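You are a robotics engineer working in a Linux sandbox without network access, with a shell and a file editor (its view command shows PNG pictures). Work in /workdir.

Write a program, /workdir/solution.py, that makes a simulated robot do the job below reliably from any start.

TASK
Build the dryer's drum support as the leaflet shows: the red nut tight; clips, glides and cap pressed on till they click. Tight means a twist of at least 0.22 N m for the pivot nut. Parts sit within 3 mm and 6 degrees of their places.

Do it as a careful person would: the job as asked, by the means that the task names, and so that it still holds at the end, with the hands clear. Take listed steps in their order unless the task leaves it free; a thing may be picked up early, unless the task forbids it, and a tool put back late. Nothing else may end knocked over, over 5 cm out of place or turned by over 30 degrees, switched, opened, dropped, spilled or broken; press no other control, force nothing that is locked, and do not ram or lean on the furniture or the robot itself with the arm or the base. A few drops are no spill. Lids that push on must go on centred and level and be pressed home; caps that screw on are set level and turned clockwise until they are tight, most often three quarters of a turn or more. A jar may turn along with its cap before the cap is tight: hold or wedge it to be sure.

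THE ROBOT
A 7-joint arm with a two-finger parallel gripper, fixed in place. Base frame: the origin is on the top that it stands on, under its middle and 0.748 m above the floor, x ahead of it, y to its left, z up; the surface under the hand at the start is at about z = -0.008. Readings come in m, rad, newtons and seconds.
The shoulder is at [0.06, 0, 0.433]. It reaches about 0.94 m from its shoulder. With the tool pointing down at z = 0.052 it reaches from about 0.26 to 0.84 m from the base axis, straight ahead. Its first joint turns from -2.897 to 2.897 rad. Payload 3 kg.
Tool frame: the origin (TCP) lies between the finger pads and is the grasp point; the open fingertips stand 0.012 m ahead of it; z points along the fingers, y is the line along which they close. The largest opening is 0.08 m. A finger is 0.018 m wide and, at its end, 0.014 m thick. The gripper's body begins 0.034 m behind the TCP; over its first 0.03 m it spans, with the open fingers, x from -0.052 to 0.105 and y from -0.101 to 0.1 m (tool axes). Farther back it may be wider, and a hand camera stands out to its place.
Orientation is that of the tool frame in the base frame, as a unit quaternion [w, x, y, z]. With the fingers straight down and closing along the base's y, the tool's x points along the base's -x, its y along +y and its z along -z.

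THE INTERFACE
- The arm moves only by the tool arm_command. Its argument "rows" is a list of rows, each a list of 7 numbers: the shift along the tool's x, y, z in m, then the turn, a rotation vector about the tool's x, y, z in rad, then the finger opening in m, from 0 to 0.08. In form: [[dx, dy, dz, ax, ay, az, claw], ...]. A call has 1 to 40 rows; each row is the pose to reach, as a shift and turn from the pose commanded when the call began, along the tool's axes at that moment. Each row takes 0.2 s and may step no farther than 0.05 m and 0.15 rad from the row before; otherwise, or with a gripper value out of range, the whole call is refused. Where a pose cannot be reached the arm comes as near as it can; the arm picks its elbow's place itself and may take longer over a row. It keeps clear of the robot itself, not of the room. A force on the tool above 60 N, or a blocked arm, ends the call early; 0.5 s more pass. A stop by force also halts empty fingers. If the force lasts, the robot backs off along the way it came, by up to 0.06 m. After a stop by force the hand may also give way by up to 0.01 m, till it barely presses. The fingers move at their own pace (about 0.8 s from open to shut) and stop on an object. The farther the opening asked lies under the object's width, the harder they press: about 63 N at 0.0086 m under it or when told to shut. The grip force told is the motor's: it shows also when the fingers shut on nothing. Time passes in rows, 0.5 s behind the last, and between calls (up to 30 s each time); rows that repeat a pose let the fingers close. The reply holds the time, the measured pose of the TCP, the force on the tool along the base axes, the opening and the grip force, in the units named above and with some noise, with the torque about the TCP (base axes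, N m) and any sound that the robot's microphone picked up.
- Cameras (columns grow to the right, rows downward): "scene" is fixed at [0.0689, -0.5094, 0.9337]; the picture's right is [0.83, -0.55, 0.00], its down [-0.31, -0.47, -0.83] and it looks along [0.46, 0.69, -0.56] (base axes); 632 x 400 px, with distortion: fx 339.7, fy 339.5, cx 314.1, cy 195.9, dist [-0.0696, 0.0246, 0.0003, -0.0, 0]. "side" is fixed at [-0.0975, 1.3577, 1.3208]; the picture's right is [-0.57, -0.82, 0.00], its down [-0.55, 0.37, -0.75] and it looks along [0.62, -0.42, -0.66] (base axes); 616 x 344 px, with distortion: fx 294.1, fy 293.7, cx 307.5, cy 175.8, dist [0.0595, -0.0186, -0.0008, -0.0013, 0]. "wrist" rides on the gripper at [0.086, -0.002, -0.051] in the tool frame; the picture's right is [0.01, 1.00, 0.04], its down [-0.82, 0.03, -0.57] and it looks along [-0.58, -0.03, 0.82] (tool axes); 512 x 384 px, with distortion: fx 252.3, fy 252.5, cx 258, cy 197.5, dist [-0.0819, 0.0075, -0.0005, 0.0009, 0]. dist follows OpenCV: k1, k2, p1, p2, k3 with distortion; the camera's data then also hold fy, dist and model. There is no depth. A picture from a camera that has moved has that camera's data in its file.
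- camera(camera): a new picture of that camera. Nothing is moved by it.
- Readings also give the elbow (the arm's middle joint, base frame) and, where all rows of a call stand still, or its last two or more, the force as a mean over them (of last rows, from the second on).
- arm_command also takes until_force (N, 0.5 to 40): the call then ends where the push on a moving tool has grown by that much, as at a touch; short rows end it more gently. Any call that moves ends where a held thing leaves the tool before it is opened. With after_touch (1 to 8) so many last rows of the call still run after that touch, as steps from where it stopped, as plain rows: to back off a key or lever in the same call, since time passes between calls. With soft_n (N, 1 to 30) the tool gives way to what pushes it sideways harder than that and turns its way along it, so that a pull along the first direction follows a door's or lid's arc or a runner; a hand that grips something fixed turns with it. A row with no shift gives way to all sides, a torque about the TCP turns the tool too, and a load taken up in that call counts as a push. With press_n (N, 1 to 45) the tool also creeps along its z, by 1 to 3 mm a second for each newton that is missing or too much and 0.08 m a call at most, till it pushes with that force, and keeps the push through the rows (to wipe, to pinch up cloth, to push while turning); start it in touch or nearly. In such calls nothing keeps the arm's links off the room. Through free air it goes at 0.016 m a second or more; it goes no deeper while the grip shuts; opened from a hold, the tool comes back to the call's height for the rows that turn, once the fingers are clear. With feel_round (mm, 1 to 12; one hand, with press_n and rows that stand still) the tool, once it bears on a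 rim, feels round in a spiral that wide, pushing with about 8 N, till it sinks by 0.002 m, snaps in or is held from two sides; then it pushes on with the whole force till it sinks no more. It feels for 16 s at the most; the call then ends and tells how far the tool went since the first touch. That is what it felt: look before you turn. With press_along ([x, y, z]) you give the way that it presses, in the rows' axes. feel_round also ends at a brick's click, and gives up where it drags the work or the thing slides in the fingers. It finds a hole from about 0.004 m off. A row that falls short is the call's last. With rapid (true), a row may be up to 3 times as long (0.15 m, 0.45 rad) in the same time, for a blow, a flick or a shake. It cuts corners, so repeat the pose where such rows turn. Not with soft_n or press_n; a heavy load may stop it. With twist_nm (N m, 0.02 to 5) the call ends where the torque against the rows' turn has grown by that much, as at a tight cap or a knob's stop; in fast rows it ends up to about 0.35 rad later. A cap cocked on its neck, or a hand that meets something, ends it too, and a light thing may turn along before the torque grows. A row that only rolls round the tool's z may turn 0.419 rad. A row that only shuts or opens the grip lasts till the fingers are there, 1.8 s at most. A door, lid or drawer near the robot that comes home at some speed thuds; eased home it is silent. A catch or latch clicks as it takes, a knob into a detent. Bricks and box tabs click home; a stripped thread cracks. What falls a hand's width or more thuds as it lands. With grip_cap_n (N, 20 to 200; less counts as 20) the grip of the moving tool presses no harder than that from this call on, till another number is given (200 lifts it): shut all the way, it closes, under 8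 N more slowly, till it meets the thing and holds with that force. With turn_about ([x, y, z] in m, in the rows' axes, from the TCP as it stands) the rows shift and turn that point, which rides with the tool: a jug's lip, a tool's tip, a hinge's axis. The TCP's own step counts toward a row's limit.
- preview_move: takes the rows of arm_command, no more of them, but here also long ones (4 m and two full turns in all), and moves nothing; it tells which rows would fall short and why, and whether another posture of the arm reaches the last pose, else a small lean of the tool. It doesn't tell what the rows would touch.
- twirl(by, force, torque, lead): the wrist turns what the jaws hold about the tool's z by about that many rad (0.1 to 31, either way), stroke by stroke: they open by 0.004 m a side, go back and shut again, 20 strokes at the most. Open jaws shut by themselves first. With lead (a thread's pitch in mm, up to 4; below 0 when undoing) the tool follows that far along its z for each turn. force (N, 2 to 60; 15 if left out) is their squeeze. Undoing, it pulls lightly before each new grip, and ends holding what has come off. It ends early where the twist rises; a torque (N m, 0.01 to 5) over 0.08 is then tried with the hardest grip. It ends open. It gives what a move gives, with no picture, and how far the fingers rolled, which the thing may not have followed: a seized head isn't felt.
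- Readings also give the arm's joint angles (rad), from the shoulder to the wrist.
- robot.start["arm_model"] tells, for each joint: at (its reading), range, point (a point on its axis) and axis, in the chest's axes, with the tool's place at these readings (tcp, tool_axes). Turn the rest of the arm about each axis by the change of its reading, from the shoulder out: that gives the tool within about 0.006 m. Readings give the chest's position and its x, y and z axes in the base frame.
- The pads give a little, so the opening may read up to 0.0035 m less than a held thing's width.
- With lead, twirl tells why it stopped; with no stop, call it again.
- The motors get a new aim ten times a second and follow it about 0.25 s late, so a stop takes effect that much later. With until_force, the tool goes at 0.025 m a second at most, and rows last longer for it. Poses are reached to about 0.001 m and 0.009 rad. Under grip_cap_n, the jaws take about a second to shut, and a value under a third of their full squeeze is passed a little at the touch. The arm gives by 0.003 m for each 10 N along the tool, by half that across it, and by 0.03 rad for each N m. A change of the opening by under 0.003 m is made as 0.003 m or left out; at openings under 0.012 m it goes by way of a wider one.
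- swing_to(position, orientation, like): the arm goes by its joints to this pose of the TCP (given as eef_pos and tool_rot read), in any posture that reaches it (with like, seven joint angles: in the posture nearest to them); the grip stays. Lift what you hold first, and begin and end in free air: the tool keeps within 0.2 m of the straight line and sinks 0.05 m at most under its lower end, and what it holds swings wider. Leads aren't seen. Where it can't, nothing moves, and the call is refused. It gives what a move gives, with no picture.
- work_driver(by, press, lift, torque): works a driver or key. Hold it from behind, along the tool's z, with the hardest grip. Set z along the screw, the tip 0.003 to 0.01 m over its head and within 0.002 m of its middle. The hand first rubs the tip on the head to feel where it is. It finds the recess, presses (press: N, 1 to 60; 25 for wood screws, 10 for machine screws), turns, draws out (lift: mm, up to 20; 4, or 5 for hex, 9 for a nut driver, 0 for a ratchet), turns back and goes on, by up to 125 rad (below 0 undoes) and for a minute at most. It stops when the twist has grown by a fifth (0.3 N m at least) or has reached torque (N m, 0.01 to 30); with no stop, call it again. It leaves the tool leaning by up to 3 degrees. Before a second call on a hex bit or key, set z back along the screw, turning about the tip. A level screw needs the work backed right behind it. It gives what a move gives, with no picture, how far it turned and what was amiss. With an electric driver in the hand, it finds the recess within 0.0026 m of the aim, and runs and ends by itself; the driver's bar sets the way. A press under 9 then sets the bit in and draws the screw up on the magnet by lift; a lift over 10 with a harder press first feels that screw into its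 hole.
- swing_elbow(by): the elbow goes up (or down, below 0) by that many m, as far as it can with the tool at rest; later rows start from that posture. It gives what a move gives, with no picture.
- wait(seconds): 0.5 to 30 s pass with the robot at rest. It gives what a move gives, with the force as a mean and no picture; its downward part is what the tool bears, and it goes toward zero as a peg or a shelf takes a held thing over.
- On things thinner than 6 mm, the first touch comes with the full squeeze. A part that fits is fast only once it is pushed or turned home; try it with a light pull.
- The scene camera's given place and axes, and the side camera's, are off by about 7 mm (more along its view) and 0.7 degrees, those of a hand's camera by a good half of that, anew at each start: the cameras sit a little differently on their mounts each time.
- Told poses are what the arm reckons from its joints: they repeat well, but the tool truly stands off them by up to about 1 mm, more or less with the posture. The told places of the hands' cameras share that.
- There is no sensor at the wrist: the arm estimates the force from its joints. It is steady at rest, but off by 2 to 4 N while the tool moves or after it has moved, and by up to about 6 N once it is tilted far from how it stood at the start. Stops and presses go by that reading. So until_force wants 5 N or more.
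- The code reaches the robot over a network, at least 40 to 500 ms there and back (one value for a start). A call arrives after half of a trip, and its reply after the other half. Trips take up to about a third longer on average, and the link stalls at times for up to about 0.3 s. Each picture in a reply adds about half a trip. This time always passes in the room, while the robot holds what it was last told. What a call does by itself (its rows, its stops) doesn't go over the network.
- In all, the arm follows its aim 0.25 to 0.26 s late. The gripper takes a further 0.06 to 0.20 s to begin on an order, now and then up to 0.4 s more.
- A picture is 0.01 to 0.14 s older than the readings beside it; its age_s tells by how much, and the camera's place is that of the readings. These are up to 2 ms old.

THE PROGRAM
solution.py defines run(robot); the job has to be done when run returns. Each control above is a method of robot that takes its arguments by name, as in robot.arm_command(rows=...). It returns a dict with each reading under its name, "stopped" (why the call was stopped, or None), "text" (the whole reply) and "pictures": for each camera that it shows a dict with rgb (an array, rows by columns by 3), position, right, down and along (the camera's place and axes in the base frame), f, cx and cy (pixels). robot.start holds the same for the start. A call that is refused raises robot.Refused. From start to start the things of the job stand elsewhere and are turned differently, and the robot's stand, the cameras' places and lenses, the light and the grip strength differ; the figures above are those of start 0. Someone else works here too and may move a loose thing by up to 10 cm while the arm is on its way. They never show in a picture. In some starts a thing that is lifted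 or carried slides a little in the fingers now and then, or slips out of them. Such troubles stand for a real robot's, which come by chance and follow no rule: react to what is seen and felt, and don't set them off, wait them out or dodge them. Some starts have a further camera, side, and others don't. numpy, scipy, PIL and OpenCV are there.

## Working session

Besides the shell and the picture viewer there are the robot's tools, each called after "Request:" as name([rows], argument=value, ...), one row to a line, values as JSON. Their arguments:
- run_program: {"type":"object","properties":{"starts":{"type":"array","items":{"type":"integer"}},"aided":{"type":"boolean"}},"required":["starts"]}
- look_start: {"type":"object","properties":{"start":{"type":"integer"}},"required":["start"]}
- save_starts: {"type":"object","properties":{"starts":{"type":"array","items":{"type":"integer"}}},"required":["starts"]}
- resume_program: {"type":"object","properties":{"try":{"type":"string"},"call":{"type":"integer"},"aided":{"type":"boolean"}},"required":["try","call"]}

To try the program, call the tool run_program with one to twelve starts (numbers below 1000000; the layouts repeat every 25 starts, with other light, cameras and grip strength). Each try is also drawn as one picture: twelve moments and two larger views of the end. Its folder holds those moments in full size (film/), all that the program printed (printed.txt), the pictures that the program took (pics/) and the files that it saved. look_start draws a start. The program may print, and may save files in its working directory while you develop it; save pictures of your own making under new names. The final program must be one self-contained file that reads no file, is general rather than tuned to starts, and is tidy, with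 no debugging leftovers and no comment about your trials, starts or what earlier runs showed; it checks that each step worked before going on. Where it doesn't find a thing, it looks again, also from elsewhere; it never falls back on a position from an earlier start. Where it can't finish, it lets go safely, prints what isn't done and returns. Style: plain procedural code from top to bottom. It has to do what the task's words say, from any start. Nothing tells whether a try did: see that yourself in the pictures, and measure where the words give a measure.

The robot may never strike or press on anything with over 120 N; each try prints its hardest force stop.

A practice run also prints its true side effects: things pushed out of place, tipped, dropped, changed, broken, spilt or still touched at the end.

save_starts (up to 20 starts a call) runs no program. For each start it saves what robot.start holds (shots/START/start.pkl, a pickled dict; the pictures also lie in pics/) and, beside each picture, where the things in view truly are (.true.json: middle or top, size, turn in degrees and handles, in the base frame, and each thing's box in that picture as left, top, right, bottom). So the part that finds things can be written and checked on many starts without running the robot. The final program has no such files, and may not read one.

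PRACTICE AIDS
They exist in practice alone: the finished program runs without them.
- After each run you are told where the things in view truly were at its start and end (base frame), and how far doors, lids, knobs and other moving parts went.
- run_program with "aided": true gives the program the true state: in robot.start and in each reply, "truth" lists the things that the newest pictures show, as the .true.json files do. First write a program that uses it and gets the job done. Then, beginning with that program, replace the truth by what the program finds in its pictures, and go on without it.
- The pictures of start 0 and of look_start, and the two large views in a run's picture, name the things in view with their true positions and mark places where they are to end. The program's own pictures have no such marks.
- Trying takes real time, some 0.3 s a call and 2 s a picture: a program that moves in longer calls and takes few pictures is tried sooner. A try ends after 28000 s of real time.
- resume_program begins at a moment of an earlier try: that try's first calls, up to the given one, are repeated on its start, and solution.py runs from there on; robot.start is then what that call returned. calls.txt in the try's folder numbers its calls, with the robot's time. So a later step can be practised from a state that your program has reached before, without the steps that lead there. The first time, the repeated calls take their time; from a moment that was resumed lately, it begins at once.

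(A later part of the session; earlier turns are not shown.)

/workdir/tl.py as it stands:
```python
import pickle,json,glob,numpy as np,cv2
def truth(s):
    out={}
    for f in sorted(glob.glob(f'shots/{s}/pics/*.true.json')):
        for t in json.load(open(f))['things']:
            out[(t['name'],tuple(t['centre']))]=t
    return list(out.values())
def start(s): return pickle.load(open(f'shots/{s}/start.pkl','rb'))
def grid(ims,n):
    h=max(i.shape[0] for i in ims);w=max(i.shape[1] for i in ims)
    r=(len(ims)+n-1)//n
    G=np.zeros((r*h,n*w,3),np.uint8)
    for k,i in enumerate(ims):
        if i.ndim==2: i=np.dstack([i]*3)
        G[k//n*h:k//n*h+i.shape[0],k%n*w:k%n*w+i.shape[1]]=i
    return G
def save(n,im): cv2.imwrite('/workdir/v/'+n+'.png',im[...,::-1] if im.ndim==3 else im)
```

View /workdir/v/a.png

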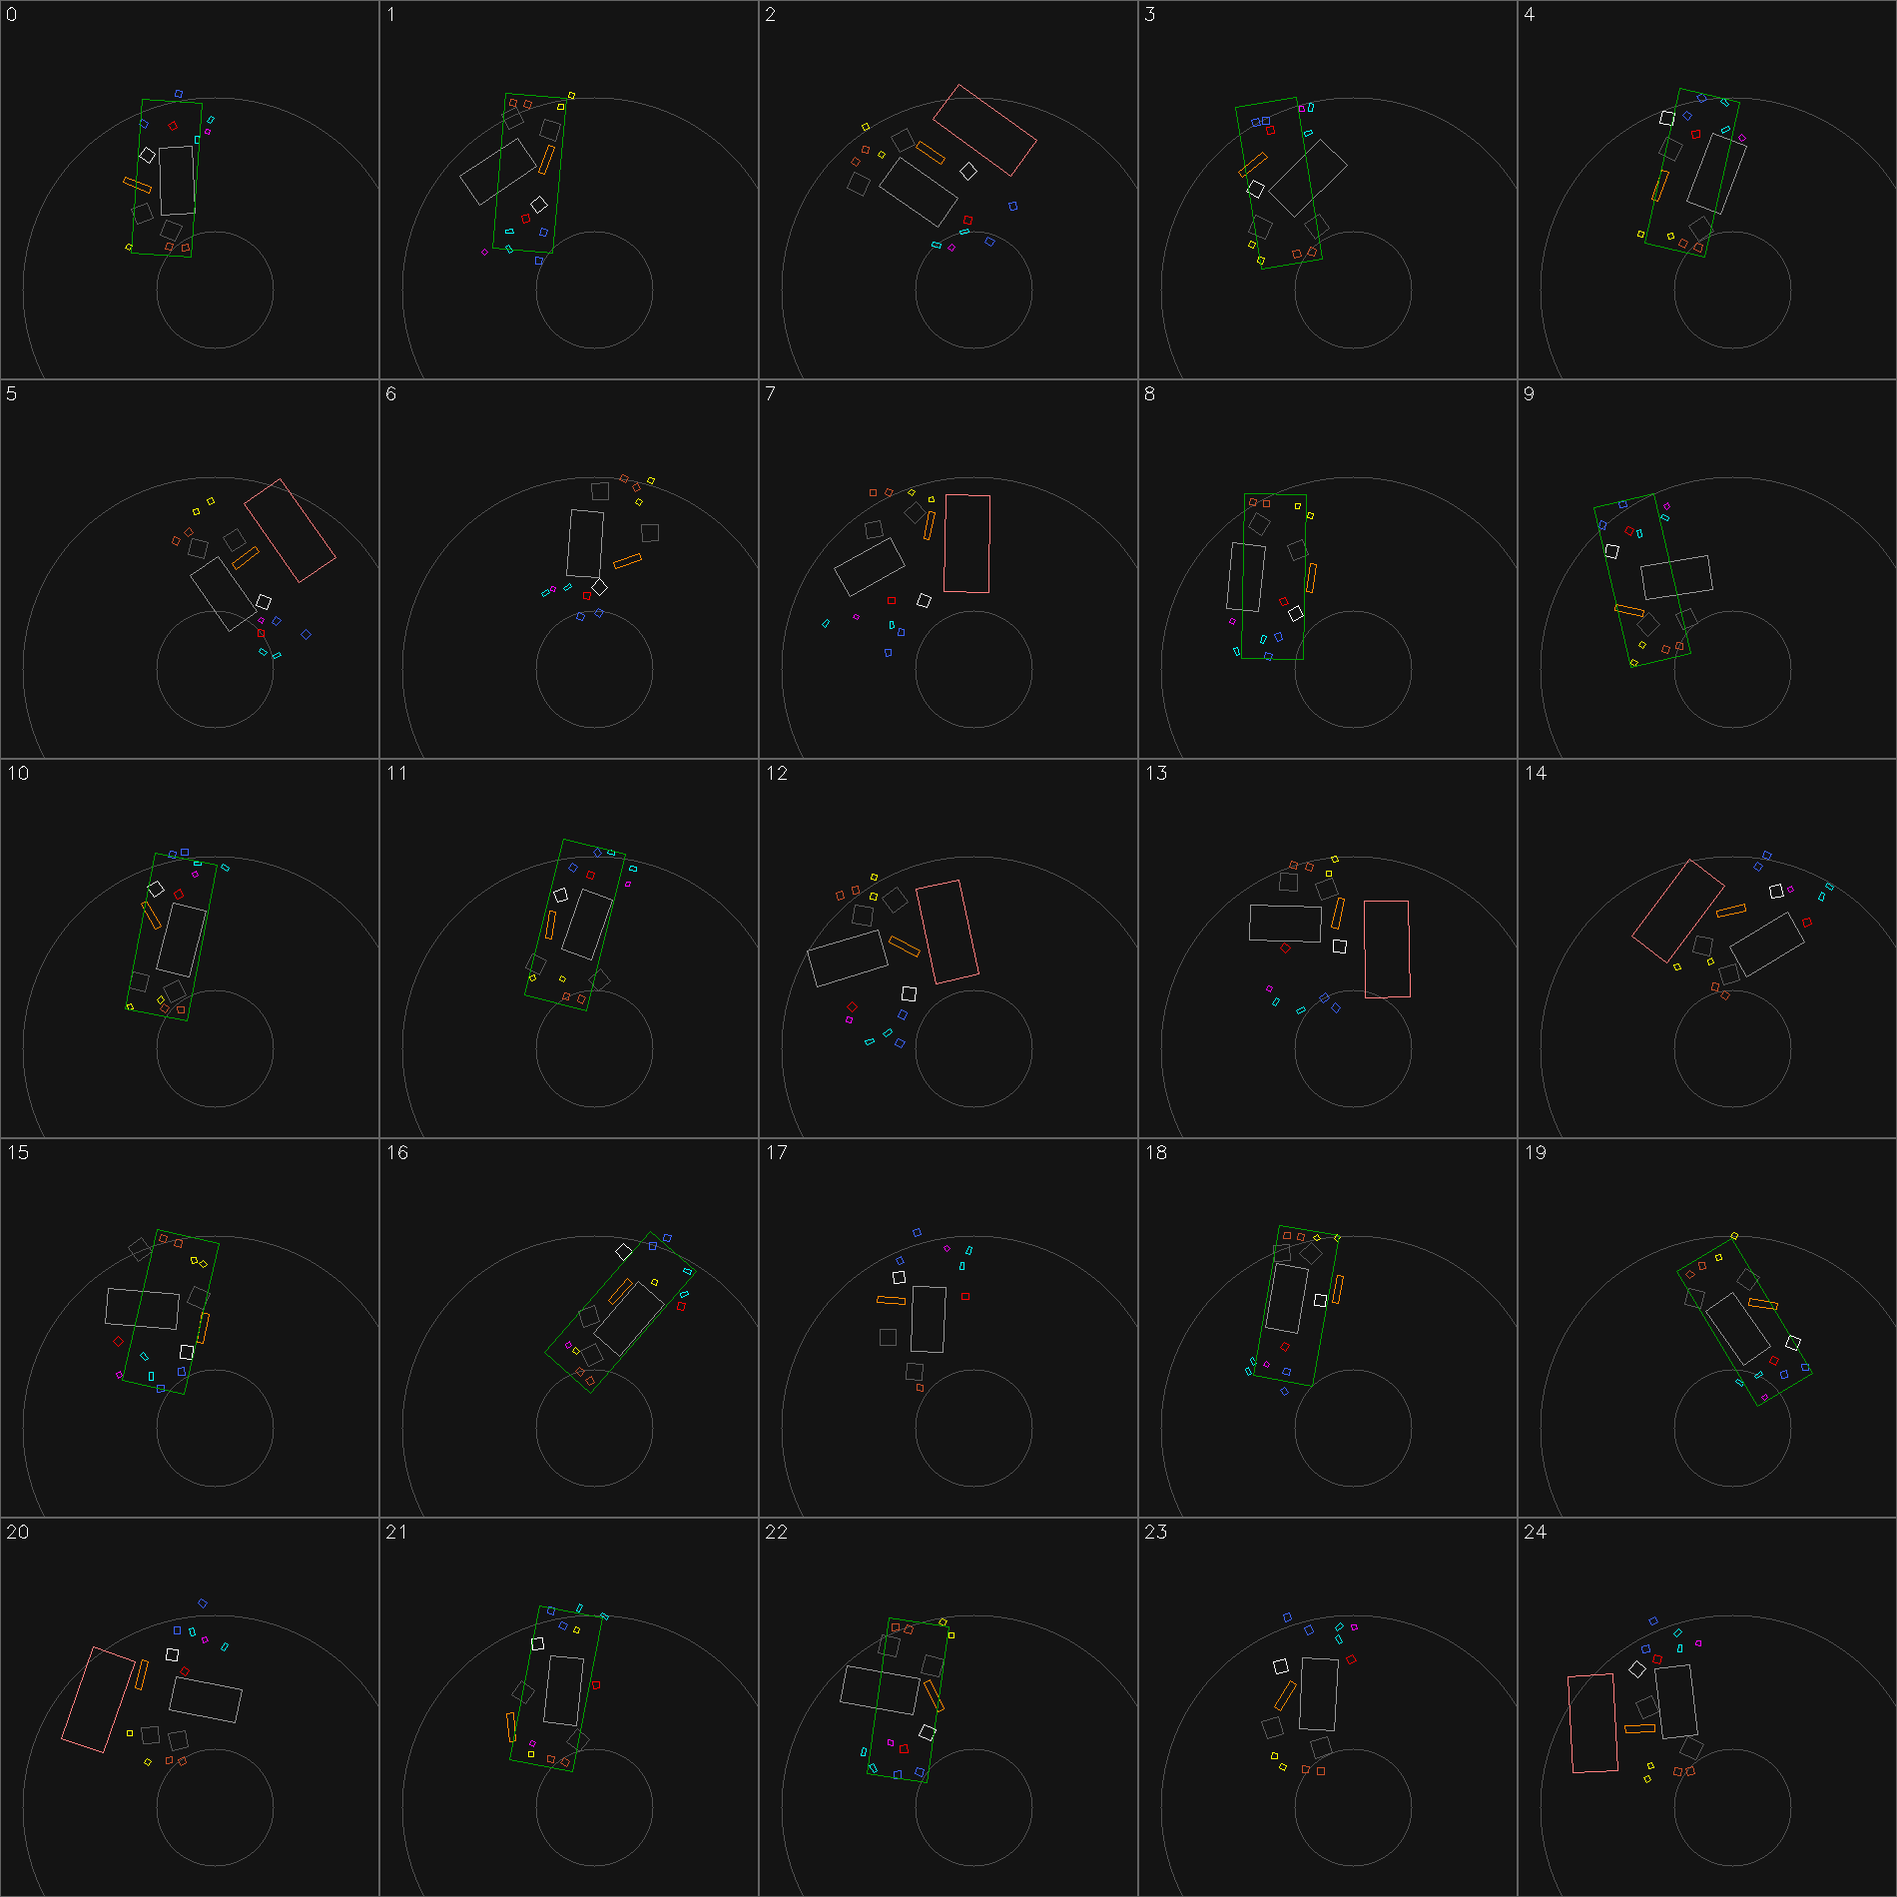

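View /workdir/v/b.png

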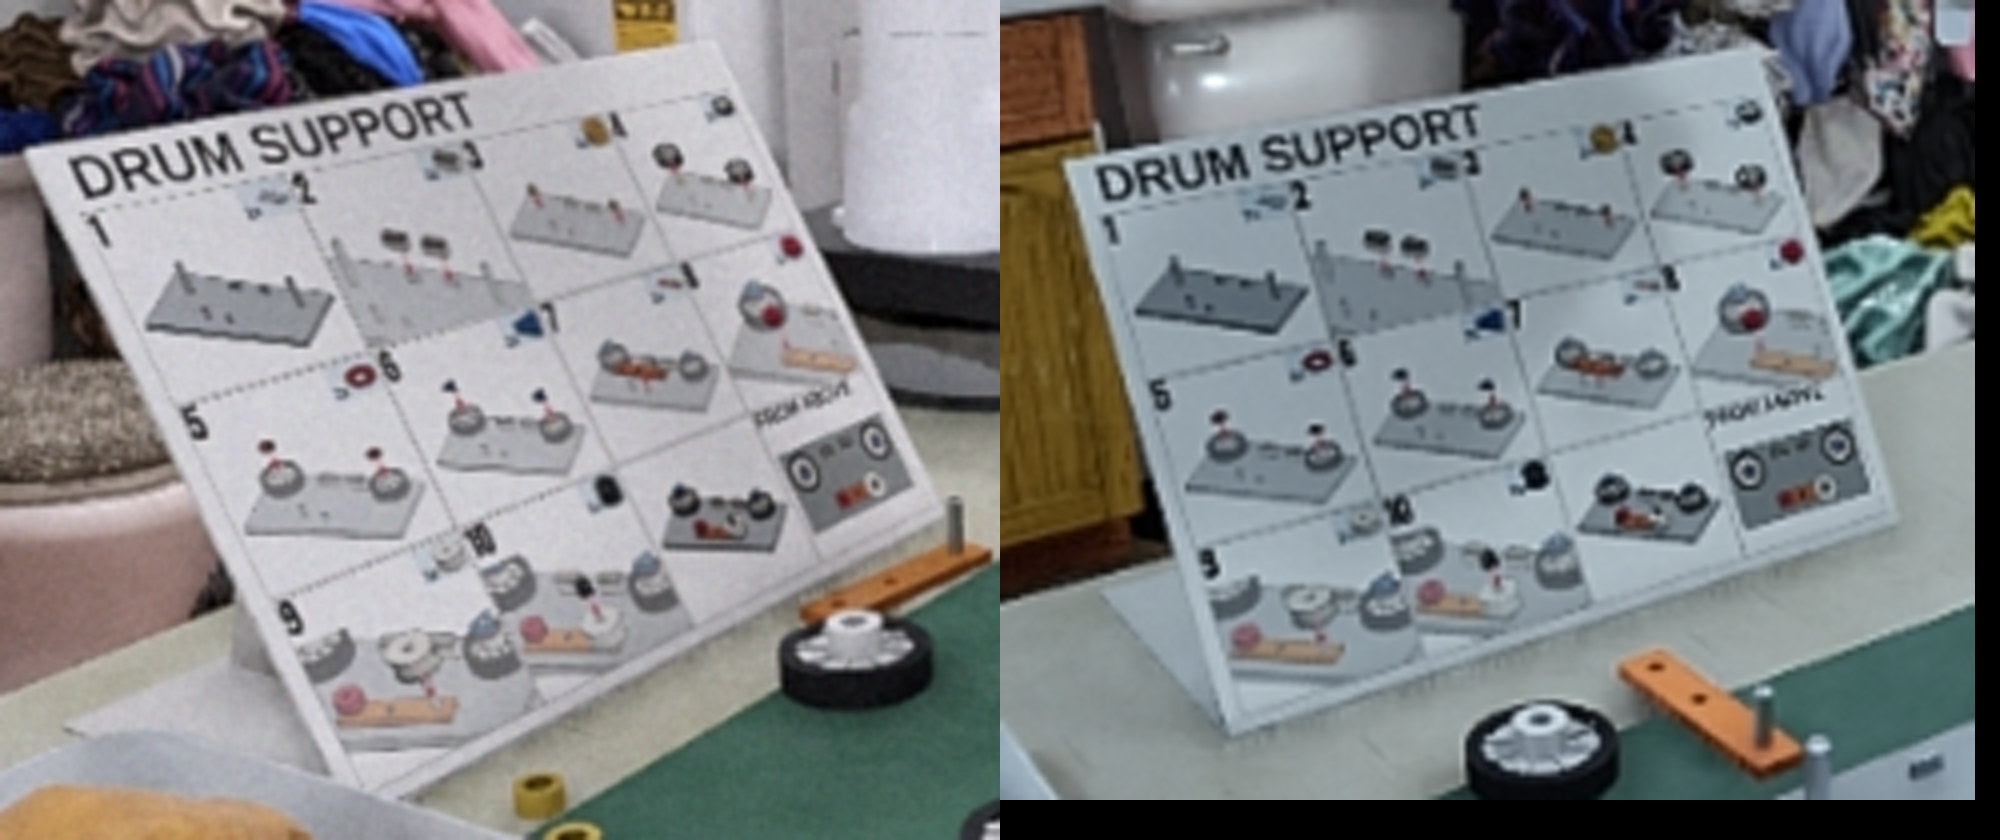

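```bash
cd /workdir && python3 -c "
from tl import *
print([t for t in truth(50) if 'size' not in t])
for s in range(27):
    for t in truth(s):
        if 'leaflet' in t['name'] or 'size' not in t: print(s,t)
ims=[]
for s in range(12,24):
    ims.append(start(s)['pictures']['scene']['rgb'])
save('a',grid(ims,3))
for s in list(range(27))+[50]:
    d=start(s);w=d['pictures']['wrist']
    from scipy.spatial.transform import Rotation as Ro
    q=d['tool_rot'];R=Ro.from_quat(q[1:]+q[:1]).as_matrix()
    print(s,q,(R.T@(w['position']-d['eef_pos'])).round(3),(R.T@w['along']).round(2),w['f'],w['dist'][:2],d['joint angles'])
"
```

```text
[{'name': 'orange t-shirt', 'centre': [0.001, 0.36, 0.027], 'corners': [[-0.039, 0.48, 0.004], [-0.095, 0.411, -0.003], [0.065, 0.256, -0.001], [0.098, 0.303, 0.0]], 'top_z': 0.107, 'own_corners': [[0.08, 0.359, -0.003], [0.007, 0.356, -0.003], [-0.042, 0.461, -0.003], [0.051, 0.28, -0.003]], 'lies_open': 0.2, 'neck': [-0.082, 0.388, 0.001], 'box': [140, -6, 211, 16]}]
2 {'name': 'drum support leaflet', 'centre': [0.694, -0.051, 0.123], 'size': [0.42, 0.193, 0.265], 'yaw': -126.0, 'tilt': 0, 'foot_top_z': [-0.01, 0.256], 'box': [-25, 124, 339, 393]}
5 {'name': 'drum support leaflet', 'centre': [0.603, -0.327, 0.132], 'size': [0.42, 0.193, 0.265], 'yaw': -145.0, 'tilt': 0, 'foot_top_z': [0.0, 0.265], 'box': [72, 92, 309, 354]}
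7 {'name': 'drum support leaflet', 'centre': [0.545, 0.027, 0.129], 'size': [0.42, 0.193, 0.265], 'yaw': 179.0, 'tilt': 0, 'foot_top_z': [-0.004, 0.262], 'box': [-7, -12, 306, 393]}
12 {'name': 'drum support leaflet', 'centre': [0.508, 0.114, 0.13], 'size': [0.42, 0.193, 0.265], 'yaw': -168.0, 'tilt': 0, 'foot_top_z': [-0.002, 0.263], 'box': [-7, -5, 289, 309]}
13 {'name': 'drum support leaflet', 'centre': [0.431, -0.148, 0.126], 'size': [0.42, 0.193, 0.265], 'yaw': -179.0, 'tilt': 0, 'foot_top_z': [-0.006, 0.259], 'box': [181, -3, 344, 332]}
14 {'name': 'drum support leaflet', 'centre': [0.599, 0.234, 0.129], 'size': [0.42, 0.193, 0.265], 'yaw': -37.0, 'tilt': 0, 'foot_top_z': [-0.004, 0.262], 'box': [244, 8, 519, 371]}
20 {'name': 'drum support leaflet', 'centre': [0.467, 0.506, 0.126], 'size': [0.42, 0.193, 0.265], 'yaw': -19.0, 'tilt': 0, 'foot_top_z': [-0.006, 0.259], 'box': [215, 66, 522, 391]}
24 {'name': 'drum support leaflet', 'centre': [0.364, 0.607, 0.124], 'size': [0.42, 0.193, 0.265], 'yaw': 3.0, 'tilt': 0, 'foot_top_z': [-0.009, 0.256], 'box': [332, 4, 532, 362]}
0 [0.0, 0.0, 1.0, 0.0] [ 0.086 -0.001 -0.05 ] [-0.57 -0.03  0.82] 252.3 [-0.0819  0.0075] [0.056, -0.115, 0.042, 2.534, 0.007, 0.723, 0.091]
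1 [0.0, 0.0, 1.0, 0.0] [ 0.086 -0.004 -0.046] [-0.55  0.07  0.83] 219.6 [-0.114   0.0365] [0.59, 0.124, 0.007, 2.36, -0.002, 0.66, 0.599]
2 [0.0, -0.001, 1.0, 0.0] [ 0.089  0.001 -0.052] [-0.51  0.02  0.86] 218.9 [-0.0549  0.0113] [0.358, -0.096, -0.482, 2.635, -0.08, 0.593, -0.056]
3 [0.0, 0.002, 1.0, 0.0] [ 0.091 -0.005 -0.045] [-0.58 -0.04  0.81] 232.8 [-0.0482  0.028 ] [0.543, 0.026, 0.007, 2.334, 0.0, 0.782, 0.553]
4 [0.001, 0.002, 1.0, 0.001] [ 0.087 -0.002 -0.051] [-0.56  0.06  0.83] 238.9 [-0.119   0.0246] [-0.389, -0.133, -0.005, 2.766, 0.003, 0.508, -0.394]
5 [0.0, 0.0, 1.0, 0.0] [ 0.088  0.002 -0.05 ] [-0.63  0.03  0.78] 211.5 [-0.0406  0.0097] [-0.834, -0.155, -0.002, 2.532, 0.0, 0.764, -0.834]
6 [0.0, 0.0, 1.0, 0.0] [ 0.094 -0.003 -0.05 ] [-0.52  0.04  0.86] 225.2 [-0.0604  0.0129] [0.723, -0.079, 0.052, 2.545, 0.007, 0.675, 0.77]
7 [-0.001, 0.001, 1.0, 0.0] [ 0.086 -0.    -0.048] [-0.52 -0.04  0.85] 240.8 [-0.0455  0.0216] [0.218, -0.143, 0.044, 2.618, 0.01, 0.668, 0.255]
8 [0.0, 0.0, 1.0, 0.0] [ 0.089 -0.003 -0.05 ] [-0.56 -0.03  0.82] 281.6 [-0.1076  0.0097] [1.297, 0.091, 0.042, 2.48, -0.007, 0.571, 1.346]
9 [0.0, 0.0, 1.0, 0.0] [ 0.086 -0.005 -0.048] [-0.59  0.02  0.81] 250.3 [-0.0534  0.0113] [0.773, -0.309, 0.042, 2.613, 0.017, 0.836, 0.801]
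10 [0.0, -0.001, 1.0, 0.0] [ 0.093  0.    -0.051] [-0.57 -0.03  0.82] 240.9 [-0.0858  0.0425] [0.122, -0.091, -0.108, 2.637, -0.019, 0.593, 0.028]
11 [-0.001, 0.001, 1.0, 0.0] [ 0.09   0.003 -0.049] [-0.53 -0.07  0.84] 241.8 [-0.0689  0.0141] [0.476, 0.005, 0.003, 2.513, 0.002, 0.625, 0.482]
12 [0.0, 0.001, 1.0, 0.0] [ 0.089 -0.005 -0.045] [-0.61 -0.06  0.79] 210.5 [-0.0444  0.0132] [0.356, 0.387, 0.026, 1.958, -0.014, 0.794, 0.389]
13 [0.0, 0.0, 1.0, 0.0] [ 0.093  0.001 -0.049] [-0.5  -0.02  0.86] 235.6 [-0.0706  0.0332] [0.051, -0.309, -0.443, 2.569, -0.173, 0.86, -0.262]
14 [0.0, 0.0, 1.0, 0.0] [ 0.088 -0.001 -0.047] [-0.49  0.02  0.87] 250.2 [-0.0953  0.0212] [0.033, -0.101, 0.061, 2.382, 0.009, 0.859, 0.089]
15 [0.0, -0.001, 1.0, 0.0] [ 0.095  0.002 -0.05 ] [-0.57 -0.05  0.82] 246.7 [-0.1111  0.0514] [0.457, -0.26, 0.04, 2.541, 0.012, 0.86, 0.483]
16 [-0.001, 0.002, 1.0, 0.001] [ 0.088 -0.005 -0.048] [-0.51 -0.03  0.86] 227.7 [-0.0595  0.0151] [-0.093, -0.319, -0.002, 2.674, 0.002, 0.789, -0.093]
17 [0.0, -0.003, 1.0, -0.001] [ 0.087  0.003 -0.044] [-0.51 -0.02  0.86] 234.1 [-0.0861  0.0217] [0.103, -0.284, -0.29, 2.644, -0.117, 0.773, -0.096]
18 [0.0, 0.0, 1.0, 0.0] [ 0.09  -0.002 -0.045] [-0.55  0.06  0.83] 250.6 [-0.0924  0.0119] [0.995, -0.017, 0.012, 2.538, 0.0, 0.621, 1.007]
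19 [0.0, 0.0, 1.0, 0.0] [ 0.091 -0.001 -0.048] [-0.56 -0.06  0.83] 210.4 [-0.0691  0.0211] [0.651, 0.106, 0.026, 2.433, -0.005, 0.6, 0.681]
20 [0.0, 0.0, 1.0, 0.0] [ 0.09   0.    -0.048] [-0.53  0.02  0.85] 249.0 [-0.102  0.031] [1.066, 0.093, 0.002, 2.463, 0.0, 0.586, 1.068]
21 [0.0, 0.0, 1.0, 0.0] [ 0.092  0.006 -0.047] [-0.59 -0.04  0.8 ] 270.8 [-0.0988  0.0146] [0.412, -0.072, 0.038, 2.409, 0.003, 0.805, 0.449]
22 [0.0, -0.001, 1.0, -0.001] [ 0.09   0.007 -0.046] [-0.52  0.02  0.85] 261.8 [-0.0782  0.0072] [1.105, -0.012, 0.016, 2.409, 0.0, 0.749, 1.119]
23 [0.0, -0.001, 1.0, 0.0] [ 0.095 -0.003 -0.051] [-0.52  0.04  0.85] 255.6 [-0.067   0.0125] [-0.365, -0.002, -0.002, 2.525, 0.0, 0.618, -0.367]
24 [0.0, -0.001, 1.0, 0.0] [ 0.091  0.005 -0.048] [-0.51 -0.    0.86] 235.5 [-0.0435  0.0189] [0.99, -0.295, 0.028, 2.597, 0.01, 0.84, 1.007]
25 [0.0, -0.001, 1.0, 0.0] [ 0.091 -0.002 -0.048] [-0.63  0.05  0.78] 269.0 [-0.1024  0.02  ] [0.08, -0.059, 0.049, 2.641, 0.005, 0.56, 0.124]
26 [0.0, 0.0, 1.0, -0.001] [ 0.095 -0.    -0.05 ] [-0.6   0.04  0.8 ] 279.1 [-0.0932  0.0163] [1.342, -0.051, 0.037, 2.48, 0.002, 0.714, 1.377]
50 [0.0, -0.001, 1.0, -0.001] [ 0.091 -0.003 -0.049] [-0.56 -0.07  0.83] 230.6 [-0.1006  0.0315] [1.237, 0.016, 0.0, 2.267, 0.0, 0.86, 1.236]
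```

View /workdir/v/a.png

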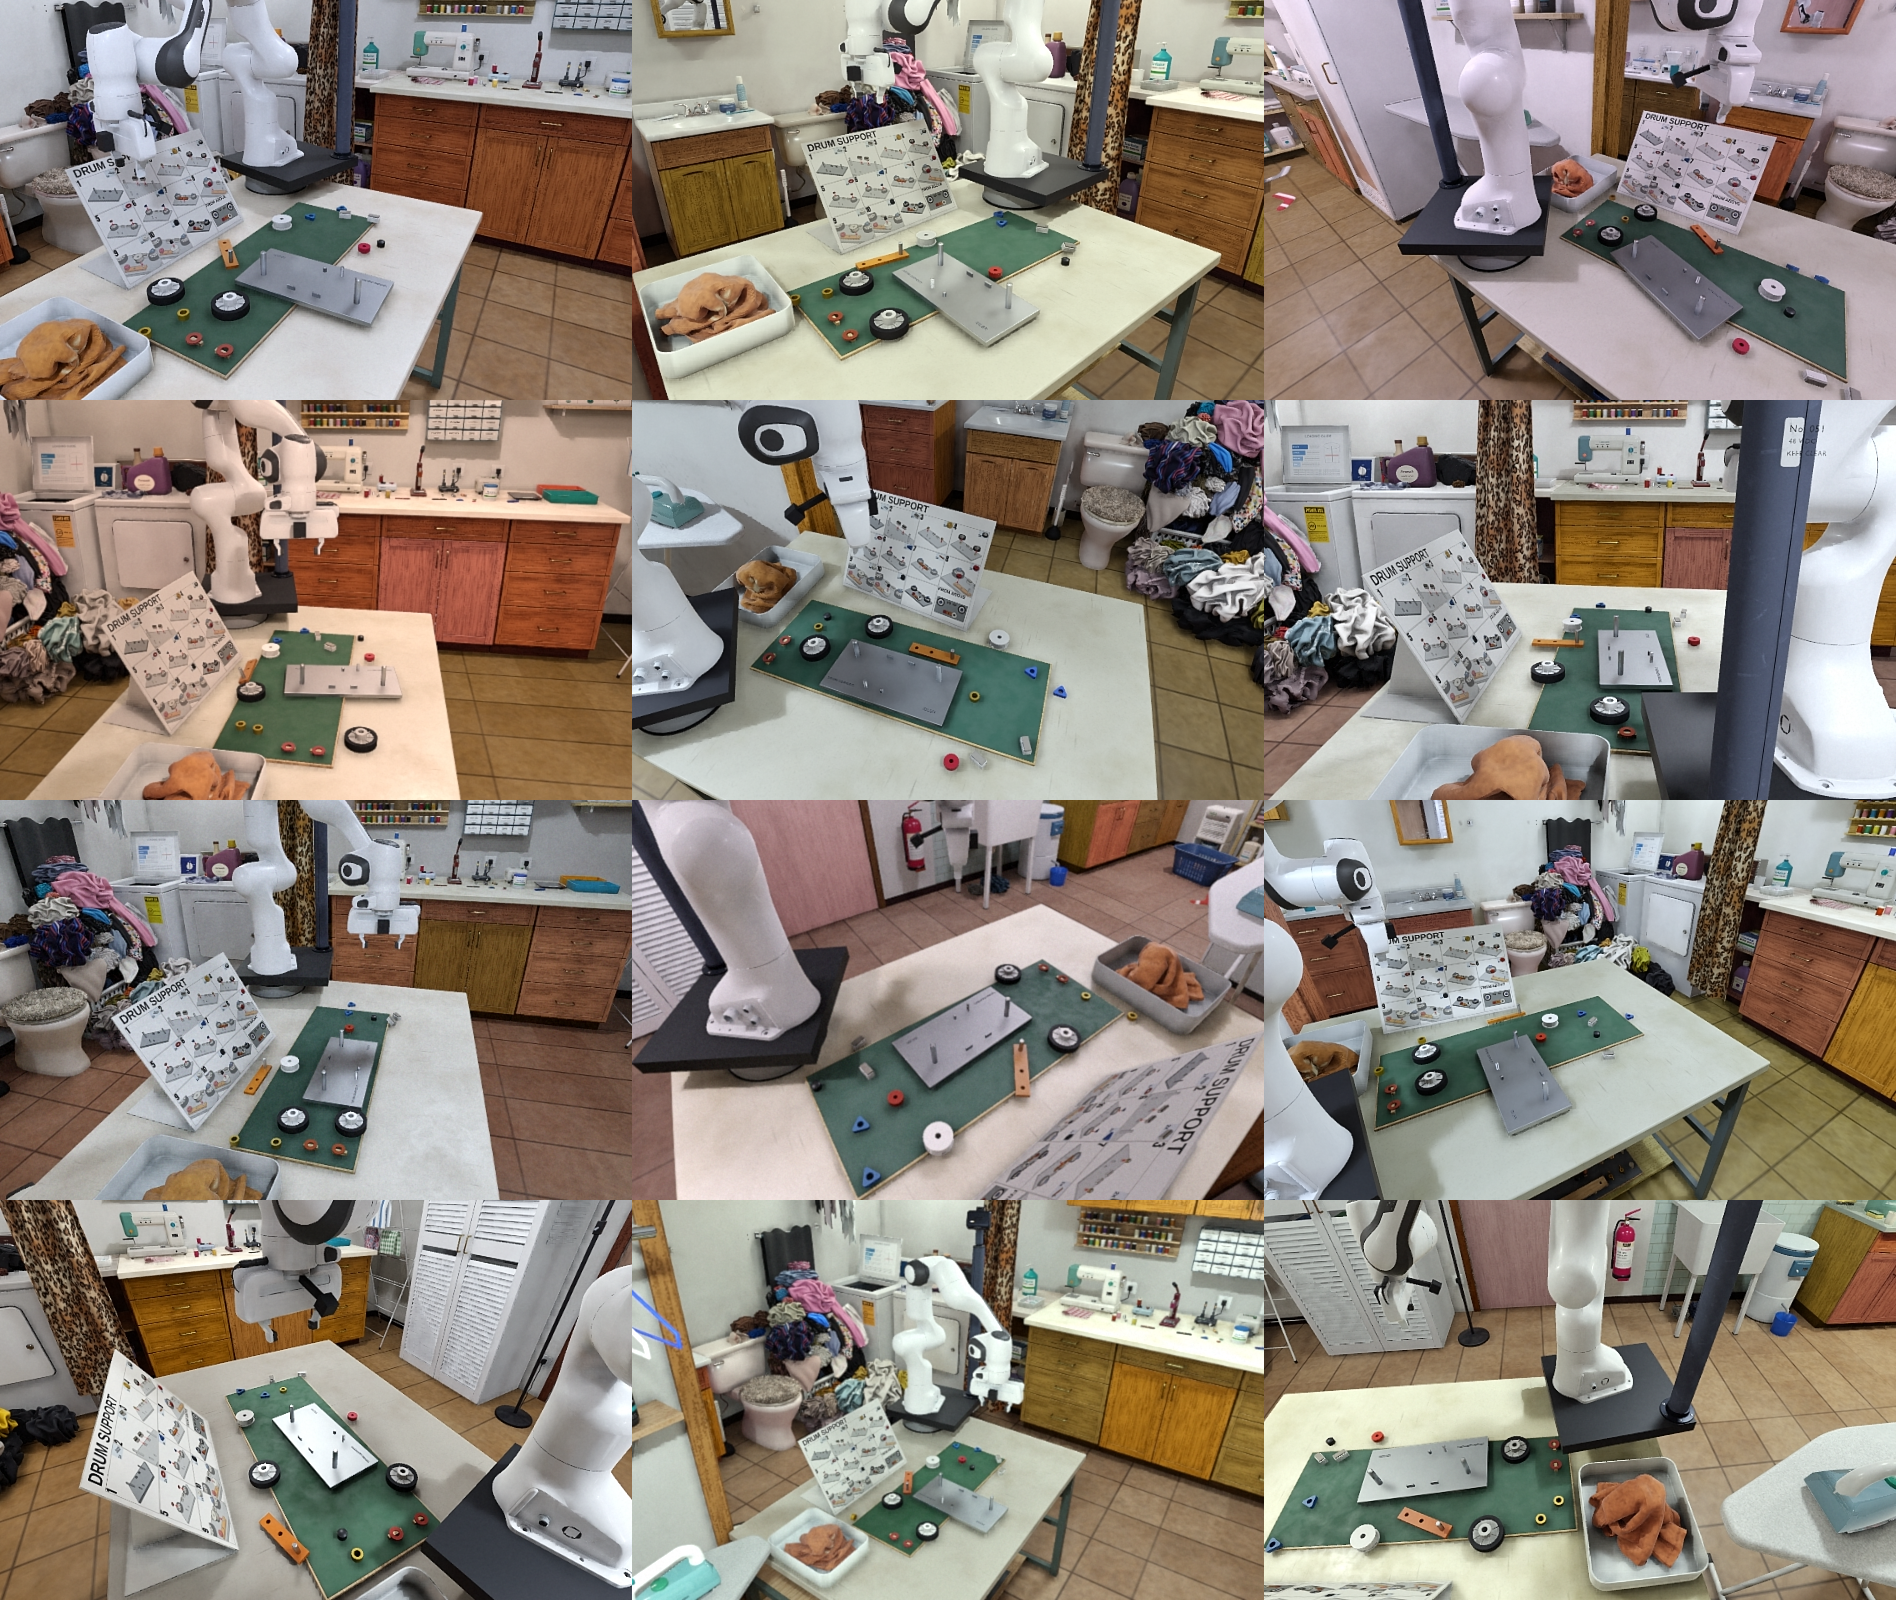

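```bash
cd /workdir
cat > kin.py <<'E'
import numpy as np, cv2
from scipy.spatial.transform import Rotation as Rot
def rot(v): return cv2.Rodrigues(np.asarray(v,float))[0]
def rvec(R): return Rot.from_matrix(R).as_rotvec()
def q2R(q): return Rot.from_quat([q[1],q[2],q[3],q[0]]).as_matrix()
def R2q(R):
    x,y,z,w=Rot.from_matrix(R).as_quat(); return [float(w),float(x),float(y),float(z)]
def tool(yaw,lean=0.):
    # yaw: direction of the tool's x (camera side); lean>0 raises the camera
    R=rot([0,0,yaw])@np.diag([1.,-1,-1])
    return R@rot([0,lean,0])
E
cat kin.py > solution.py; cat >> solution.py <<'E'
import pickle,time
def run(robot):
    s=robot.start; T=s['truth']; print(type(T)); print(T)
    w=s['pictures']['wrist'];R0=q2R(s['tool_rot'])
    cp=R0.T@(w['position']-s['eef_pos']);ca=R0.T@w['along']
    out=[]
    def view(p,yaw,lean,d,tag):
        R=tool(yaw,lean); pos=np.array(p)-R@ca*d-R@cp
        t=time.time()
        try:
            r=robot.swing_to(position=pos.tolist(),orientation=R2q(R))
        except robot.Refused as e:
            print(tag,'refused',e);return
        t1=time.time()
        c=robot.camera(camera='wrist')
        print(tag,pos.round(4),r['eef_pos'],r['joint angles'],r['time_s'],round(t1-t,2),round(time.time()-t1,2))
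        if not out: print(r['text'],r.keys(),c['text'],c.keys())
        out.append((tag,r,c))
    r=robot.arm_command(rows=[[0,0,-0.01,0,0,0,0.08]]);print(r['text'],r['pictures'].keys())
    print(robot.preview_move(rows=[[-0.5,0,0.2,0,0,0,0.08]]))
    view([.474,.164,0.02],np.pi,0.5,.4,'top')
    view([.474,.164,0.02],np.pi,0.5,.25,'top2')
    view([.5,.48,0.13],-np.pi/2,-0.3,.33,'leaf')
    view([.474,.164,0.02],-np.pi/2,0,.24,'br')
    view([.474,.21,0.02],-np.pi/2,0,.17,'tabs')
    view([.45,.12,0.02],-np.pi/2,0,.17,'studs')
    view([.38,.18,0.03],-np.pi/2,-.3,.17,'axle')
    view([.45,.12,0.03],-np.pi/2,-.3,.17,'studs2')
    for t in (T if isinstance(T,list) else T['things']):
        if t['name'] in('green work board','drum support bracket','drum support leaflet'): continue
        c=np.array(t['centre']);a=np.arctan2(c[1],c[0]-.06);r=np.hypot(c[1],c[0]-.06)
        if r<.2 or r>.75: continue
        yaw=a+np.pi if r>.35 else a
        view(c,yaw,0,.19,t['name'])
        cur=out[-1][1]
        R=q2R(cur['tool_rot']);d=ca*.07
        r=robot.arm_command(rows=[list(d*k/3)+[0,0,0,.08] for k in (1,2,3)])
        out.append((t['name']+'2',r,robot.camera(camera='wrist')))
        robot.arm_command(rows=[list(-d*k/3)+[0,0,0,.08] for k in (1,2,3)])
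    pickle.dump(out,open('ex0.pkl','wb'))
E
```

```text
(no output)
```

Request:
run_program(starts=[0], aided=true)

```text
start 0: the program ran to its end; ended at 102 s after 73 calls; force stops 0; side effects: none; picture: runs/003_start0/film.png
truly, at the start (base frame, m): drum support bracket middle [0.474, 0.164, 0.035], turned 2.0 degrees; idler arm middle [0.455, 0.336, 0.021], turned -112.0 degrees; idler pulley middle [0.585, 0.293, 0.012], turned -125.0 degrees; drum roller middle [0.33, 0.315, 0.016], turned -158.0 degrees; fiber washer middle [0.187, 0.198, 0.01], turned 169.0 degrees; brass spacer middle [0.185, 0.375, -0.002], turned -35.0 degrees; drum roller middle [0.257, 0.19, 0.016], turned -113.0 degrees; fiber washer middle [0.183, 0.128, 0.01], turned -171.0 degrees; pivot nut middle [0.712, 0.182, 0.01], turned 32.0 degrees; axle cap middle [0.687, 0.032, 0.0], turned -13.0 degrees; triangle clip middle [0.722, 0.309, 0.006], turned -121.0 degrees; drum glide middle [0.653, 0.077, 0.01], turned -179.0 degrees; triangle clip middle [0.852, 0.156, -0.004], turned -101.0 degrees; drum glide middle [0.739, 0.017, 0.001], turned 140.0 degrees; green work board middle [0.485, 0.209, 0.0], turned -4.0 degrees
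truly, at the end (base frame, m): drum support bracket middle [0.474, 0.164, 0.035], turned 2.0 degrees; idler arm middle [0.455, 0.336, 0.021], turned -112.0 degrees; idler pulley middle [0.585, 0.293, 0.012], turned -125.0 degrees; drum roller middle [0.33, 0.315, 0.016], turned -158.0 degrees; fiber washer middle [0.187, 0.198, 0.01], turned 169.0 degrees; brass spacer middle [0.185, 0.375, -0.002], turned -35.0 degrees; drum roller middle [0.257, 0.19, 0.016], turned -113.0 degrees; fiber washer middle [0.183, 0.128, 0.01], turned -171.0 degrees; pivot nut middle [0.712, 0.182, 0.01], turned 32.0 degrees; axle cap middle [0.687, 0.032, 0.0], turned -13.0 degrees; triangle clip middle [0.722, 0.309, 0.006], turned -121.0 degrees; drum glide middle [0.653, 0.077, 0.01], turned -179.0 degrees; drum glide middle [0.739, 0.017, 0.001], turned 140.0 degrees; green work board middle [0.485, 0.209, 0.0], turned -4.0 degrees
.0], [0.0, 0.0, 1.0]] dict_keys(['stopped', 'text', 'time_s', 'eef_pos', 'tool_rot', 'wrist_force', 'wrist_torque', 'finger_gap', 'grip_force', 'joint angles', 'elbow', 'chest position', 'chest axes', 'truth', 'pictures']) taken dict_keys(['stopped', 'text', 'taken', 'truth', 'pictures'])
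top2 [0.4972 0.1724 0.1828] [0.4973, 0.1729, 0.1824] [0.354, 0.443, -0.03, 2.126, 0.192, 1.065, 0.188] 5.6 1.59 1.05
leaf [0.489  0.3162 0.309 ] [0.4892, 0.3163, 0.3094] [0.349, 0.077, 0.255, 2.368, 0.431, 0.565, -1.323] 9.4 2.37 0.92
br [0.4659 0.1121 0.1658] [0.4654, 0.1122, 0.1661] [0.393, 0.23, -0.103, 2.646, 0.093, 0.269, -1.37] 11.7 1.21 1.15
tabs [0.4681 0.1983 0.1085] [0.4677, 0.1988, 0.1079] [0.522, 0.468, -0.047, 2.492, 0.103, 0.187, -1.194] 13.8 1.25 0.79
studs [0.4441 0.1083 0.1085] [0.444, 0.108, 0.1087] [0.311, 0.4, -0.017, 2.663, 0.079, 0.079, -1.356] 16.1 1.46 0.89
axle [0.3741 0.1427 0.1111] [0.3738, 0.1423, 0.1117] [-0.389, 0.487, 0.45, 2.827, -0.607, -0.168, -0.958] 19.0 1.68 1.07
studs2 [0.4441 0.0827 0.1111] [0.4444, 0.0825, 0.111] [-0.71, 0.555, 0.637, 2.681, -0.407, 0.049, -1.304] 21.2 1.46 0.75
idler arm [0.4331 0.326  0.1259] [0.433, 0.3267, 0.1263] [0.639, 0.475, 0.063, 2.374, -0.108, 0.297, 0.096] 25.3 2.77 1.01
idler pulley [0.5616 0.2874 0.1169] [0.5615, 0.2874, 0.1168] [0.627, 0.641, -0.096, 2.068, 0.141, 0.442, -0.091] 31.5 1.41 0.99
drum roller [0.31   0.3017 0.1209] [0.309, 0.3018, 0.1212] [1.124, 0.356, -0.143, 2.684, 0.438, 0.113, -0.305] 38.0 1.64 1.01
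fiber washer [0.205  0.214  0.1149] [0.2052, 0.2137, 0.1146] [0.942, 0.389, 0.276, 2.683, 2.238, -0.133, 1.103] 45.9 2.53 1.06
brass spacer [0.1715 0.3551 0.1029] [0.1711, 0.3549, 0.1024] [1.41, 0.403, -0.031, 2.716, 0.482, 0.024, -0.351] 53.6 2.79 1.07
drum roller [0.2782 0.2014 0.1209] [0.2779, 0.2015, 0.121] [0.096, 0.321, 0.33, 2.817, -1.386, 0.105, -2.117] 61.5 2.67 1.38
pivot nut [0.6879 0.1821 0.1149] [0.6882, 0.182, 0.1147] [0.621, 0.845, -0.358, 1.74, 0.457, 0.637, -0.267] 69.5 2.65 1.02
axle cap [0.6635 0.0373 0.1049] [0.6639, 0.0386, 0.1042] [0.443, 0.77, -0.36, 1.934, 0.504, 0.527, -0.323] 76.7 1.5 1.02
triangle clip [0.6983 0.3051 0.1109] [0.6982, 0.306, 0.1106] [0.646, 0.967, -0.243, 1.468, 0.298, 0.747, -0.152] 83.6 1.73 0.81
drum glide [0.6292 0.0805 0.1149] [0.6292, 0.0813, 0.1146] [0.267, 0.642, -0.112, 2.079, 0.164, 0.429, -0.103] 91.0 2.41 0.75
drum glide [0.7157 0.0229 0.1059] [0.7156, 0.0229, 0.1063] [0.119, 0.824, -0.086, 1.737, 0.115, 0.585, -0.058] 96.9 1.34 0.91
```

```bash
cd /workdir && ls runs/003_start0 runs/003_start0/pics | head -30; tail -n +3 runs/003_start0/printed.txt | head -32 | cut -c1-400; head -5 runs/003_start0/calls.txt; python3 -c "
from tl import *
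o=pickle.load(open('runs/003_start0/ex0.pkl','rb'))
I=[c['pictures']['wrist']['rgb'] for t,r,c in o]
save('a',grid([cv2.resize(i,None,fx=1.25,fy=1.25,interpolation=cv2.INTER_CUBIC) for i in I[:2]+I[3:8]],3))
save('b',cv2.resize(I[2][::-1,::-1],None,fx=3,fy=3,interpolation=cv2.INTER_CUBIC))
save('c',grid([cv2.resize(i[100:300,160:360][::-1,::-1],None,fx=2.3,fy=2.3,interpolation=cv2.INTER_CUBIC) for i in I[9::2]],4))
print(o[3][2]['truth'][:3])
"
```

```text
runs/003_start0:
calls.txt
ex0.pkl
film
film.png
pics
printed.txt
solution.py

runs/003_start0/pics:
000_scene.json
000_scene.png
000_side.json
000_side.png
000_wrist.json
000_wrist.png
004_wrist.json
004_wrist.png
007_wrist.json
007_wrist.png
009_wrist.json
009_wrist.png
012_wrist.json
012_wrist.png
014_wrist.json
014_wrist.png
016_wrist.json
016_wrist.png
019_wrist.json
019_wrist.png
time_s: 0.9
eef_pos: [0.5076, 0.0436, 0.3256]
tool_rot: [0.0, 0.0, 1.0, 0.0]
wrist_force: [-1.7, 2.1, -0.8]
wrist_torque: [0.11, -0.24, 0.09]
finger_gap: 0.0799
grip_force: 0.1
joint angles: [0.056, -0.134, 0.042, 2.525, 0.009, 0.75, 0.091]
elbow: [0.0992, 0.0061, 0.757]
joints allow a turn about the tool's z of: [1.92, -3.84]
chest position: [-0.0001, -0.0001, 0.4332]
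chest axes: [[1.0, 0.0, 0.0], [0.0, 1.0, 0.0], [0.0, 0.0, 1.0]] dict_keys([])
{'stopped': None, 'text': 'would fall short: row 1 (row 1: the arm is stretched; short by 0.153 m and 0.0 rad; no clear posture reaches the last pose from here)', 'would fall short': 'row 1 (row 1: the arm is stretched; short by 0.153 m and 0.0 rad; no clear posture reaches the last pose from here)', 'truth': [{'name': 'drum support bracket', 'centre': [0.474, 0.164, 0.035], 'size': [0.291, 0.146,
top [0.4804 0.1772 0.3317] [0.4805, 0.1775, 0.3314] [0.312, 0.131, 0.023, 2.131, 0.159, 1.358, 0.264] 3.3 1.39 0.84
time_s: 3.3
eef_pos: [0.4805, 0.1775, 0.3314]
tool_rot: [-0.248, 0.0, 0.969, -0.001]
wrist_force: [0.7, 0.6, -1.2]
wrist_torque: [0.05, 0.05, 0.16]
finger_gap: 0.0799
grip_force: 0.1
joint angles: [0.312, 0.131, 0.023, 2.131, 0.159, 1.358, 0.264]
elbow: [0.1769, 0.0401, 0.735]
chest position: [-0.0001, -0.0001, 0.4332]
chest axes: [[1.0, 0.0001, 0.0], [-0.0001, 1.0, 0.0], [0.0, 0.0, 1.0]] dict_keys(['stopped', 'text', 'time_s', 'eef_pos', 'tool_rot', 'wrist_force', 'wrist_torque', 'finger_gap', 'grip_force', 'joint angles', 'elbow', 'chest position', 'chest axes', 'truth', 'pictures']) taken dict_keys(['stopped', 'text', 'taken', 'truth', 'pictures'])
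top2 [0.4972 0.1724 0.1828] [0.4973, 0.1729, 0.1824] [0.354, 0.443, -0.03, 2.126, 0.192, 1.065, 0.188] 5.6 1.59 1.05
leaf [0.489  0.3162 0.309 ] [0.4892, 0.3163, 0.3094] [0.349, 0.077, 0.255, 2.368, 0.431, 0.565, -1.323] 9.4 2.37 0.92
br [0.4659 0.1121 0.1658] [0.4654, 0.1122, 0.1661] [0.393, 0.23, -0.103, 2.646, 0.093, 0.269, -1.37] 11.7 1.21 1.15
tabs [0.4681 0.1983 0.1085] [0.4677, 0.1988, 0.1079] [0.522, 0.468, -0.047, 2.492, 0.103, 0.187, -1.194] 13.8 1.25 0.79
studs [0.4441 0.1083 0.1085] [0.444, 0.108, 0.1087] [0.311, 0.4, -0.017, 2.663, 0.079, 0.079, -1.356] 16.1 1.46 0.89
axle [0.3741 0.1427 0.1111] [0.3738, 0.1423, 0.1117] [-0.389, 0.487, 0.45, 2.827, -0.607, -0.168, -0.958] 19.0 1.68 1.07
studs2 [0.4441 0.0827 0.1111] [0.4444, 0.0825, 0.111] [-0.71, 0.555, 0.637, 2.681, -0.407, 0.049, -1.304] 21.2 1.46 0.75
1 0.9 s arm_command
2 1.4 s preview_move
3 3.3 s swing_to
4 3.7 s camera
5 5.6 s swing_to
[{'name': 'drum support bracket', 'centre': [0.474, 0.164, 0.035], 'size': [0.291, 0.146, 0.068], 'yaw': 2.0, 'tilt': 0, 'foot_top_z': [0.001, 0.07]}, {'name': 'idler arm', 'centre': [0.455, 0.336, 0.021], 'size': [0.123, 0.027, 0.039], 'yaw': -112.0, 'tilt': 0, 'foot_top_z': [0.001, 0.04]}, {'name': 'idler pulley', 'centre': [0.585, 0.293, 0.012], 'size': [0.05, 0.05, 0.021], 'yaw': -125.0, 'tilt': 0, 'foot_top_z': [0.001, 0.023]}]
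```

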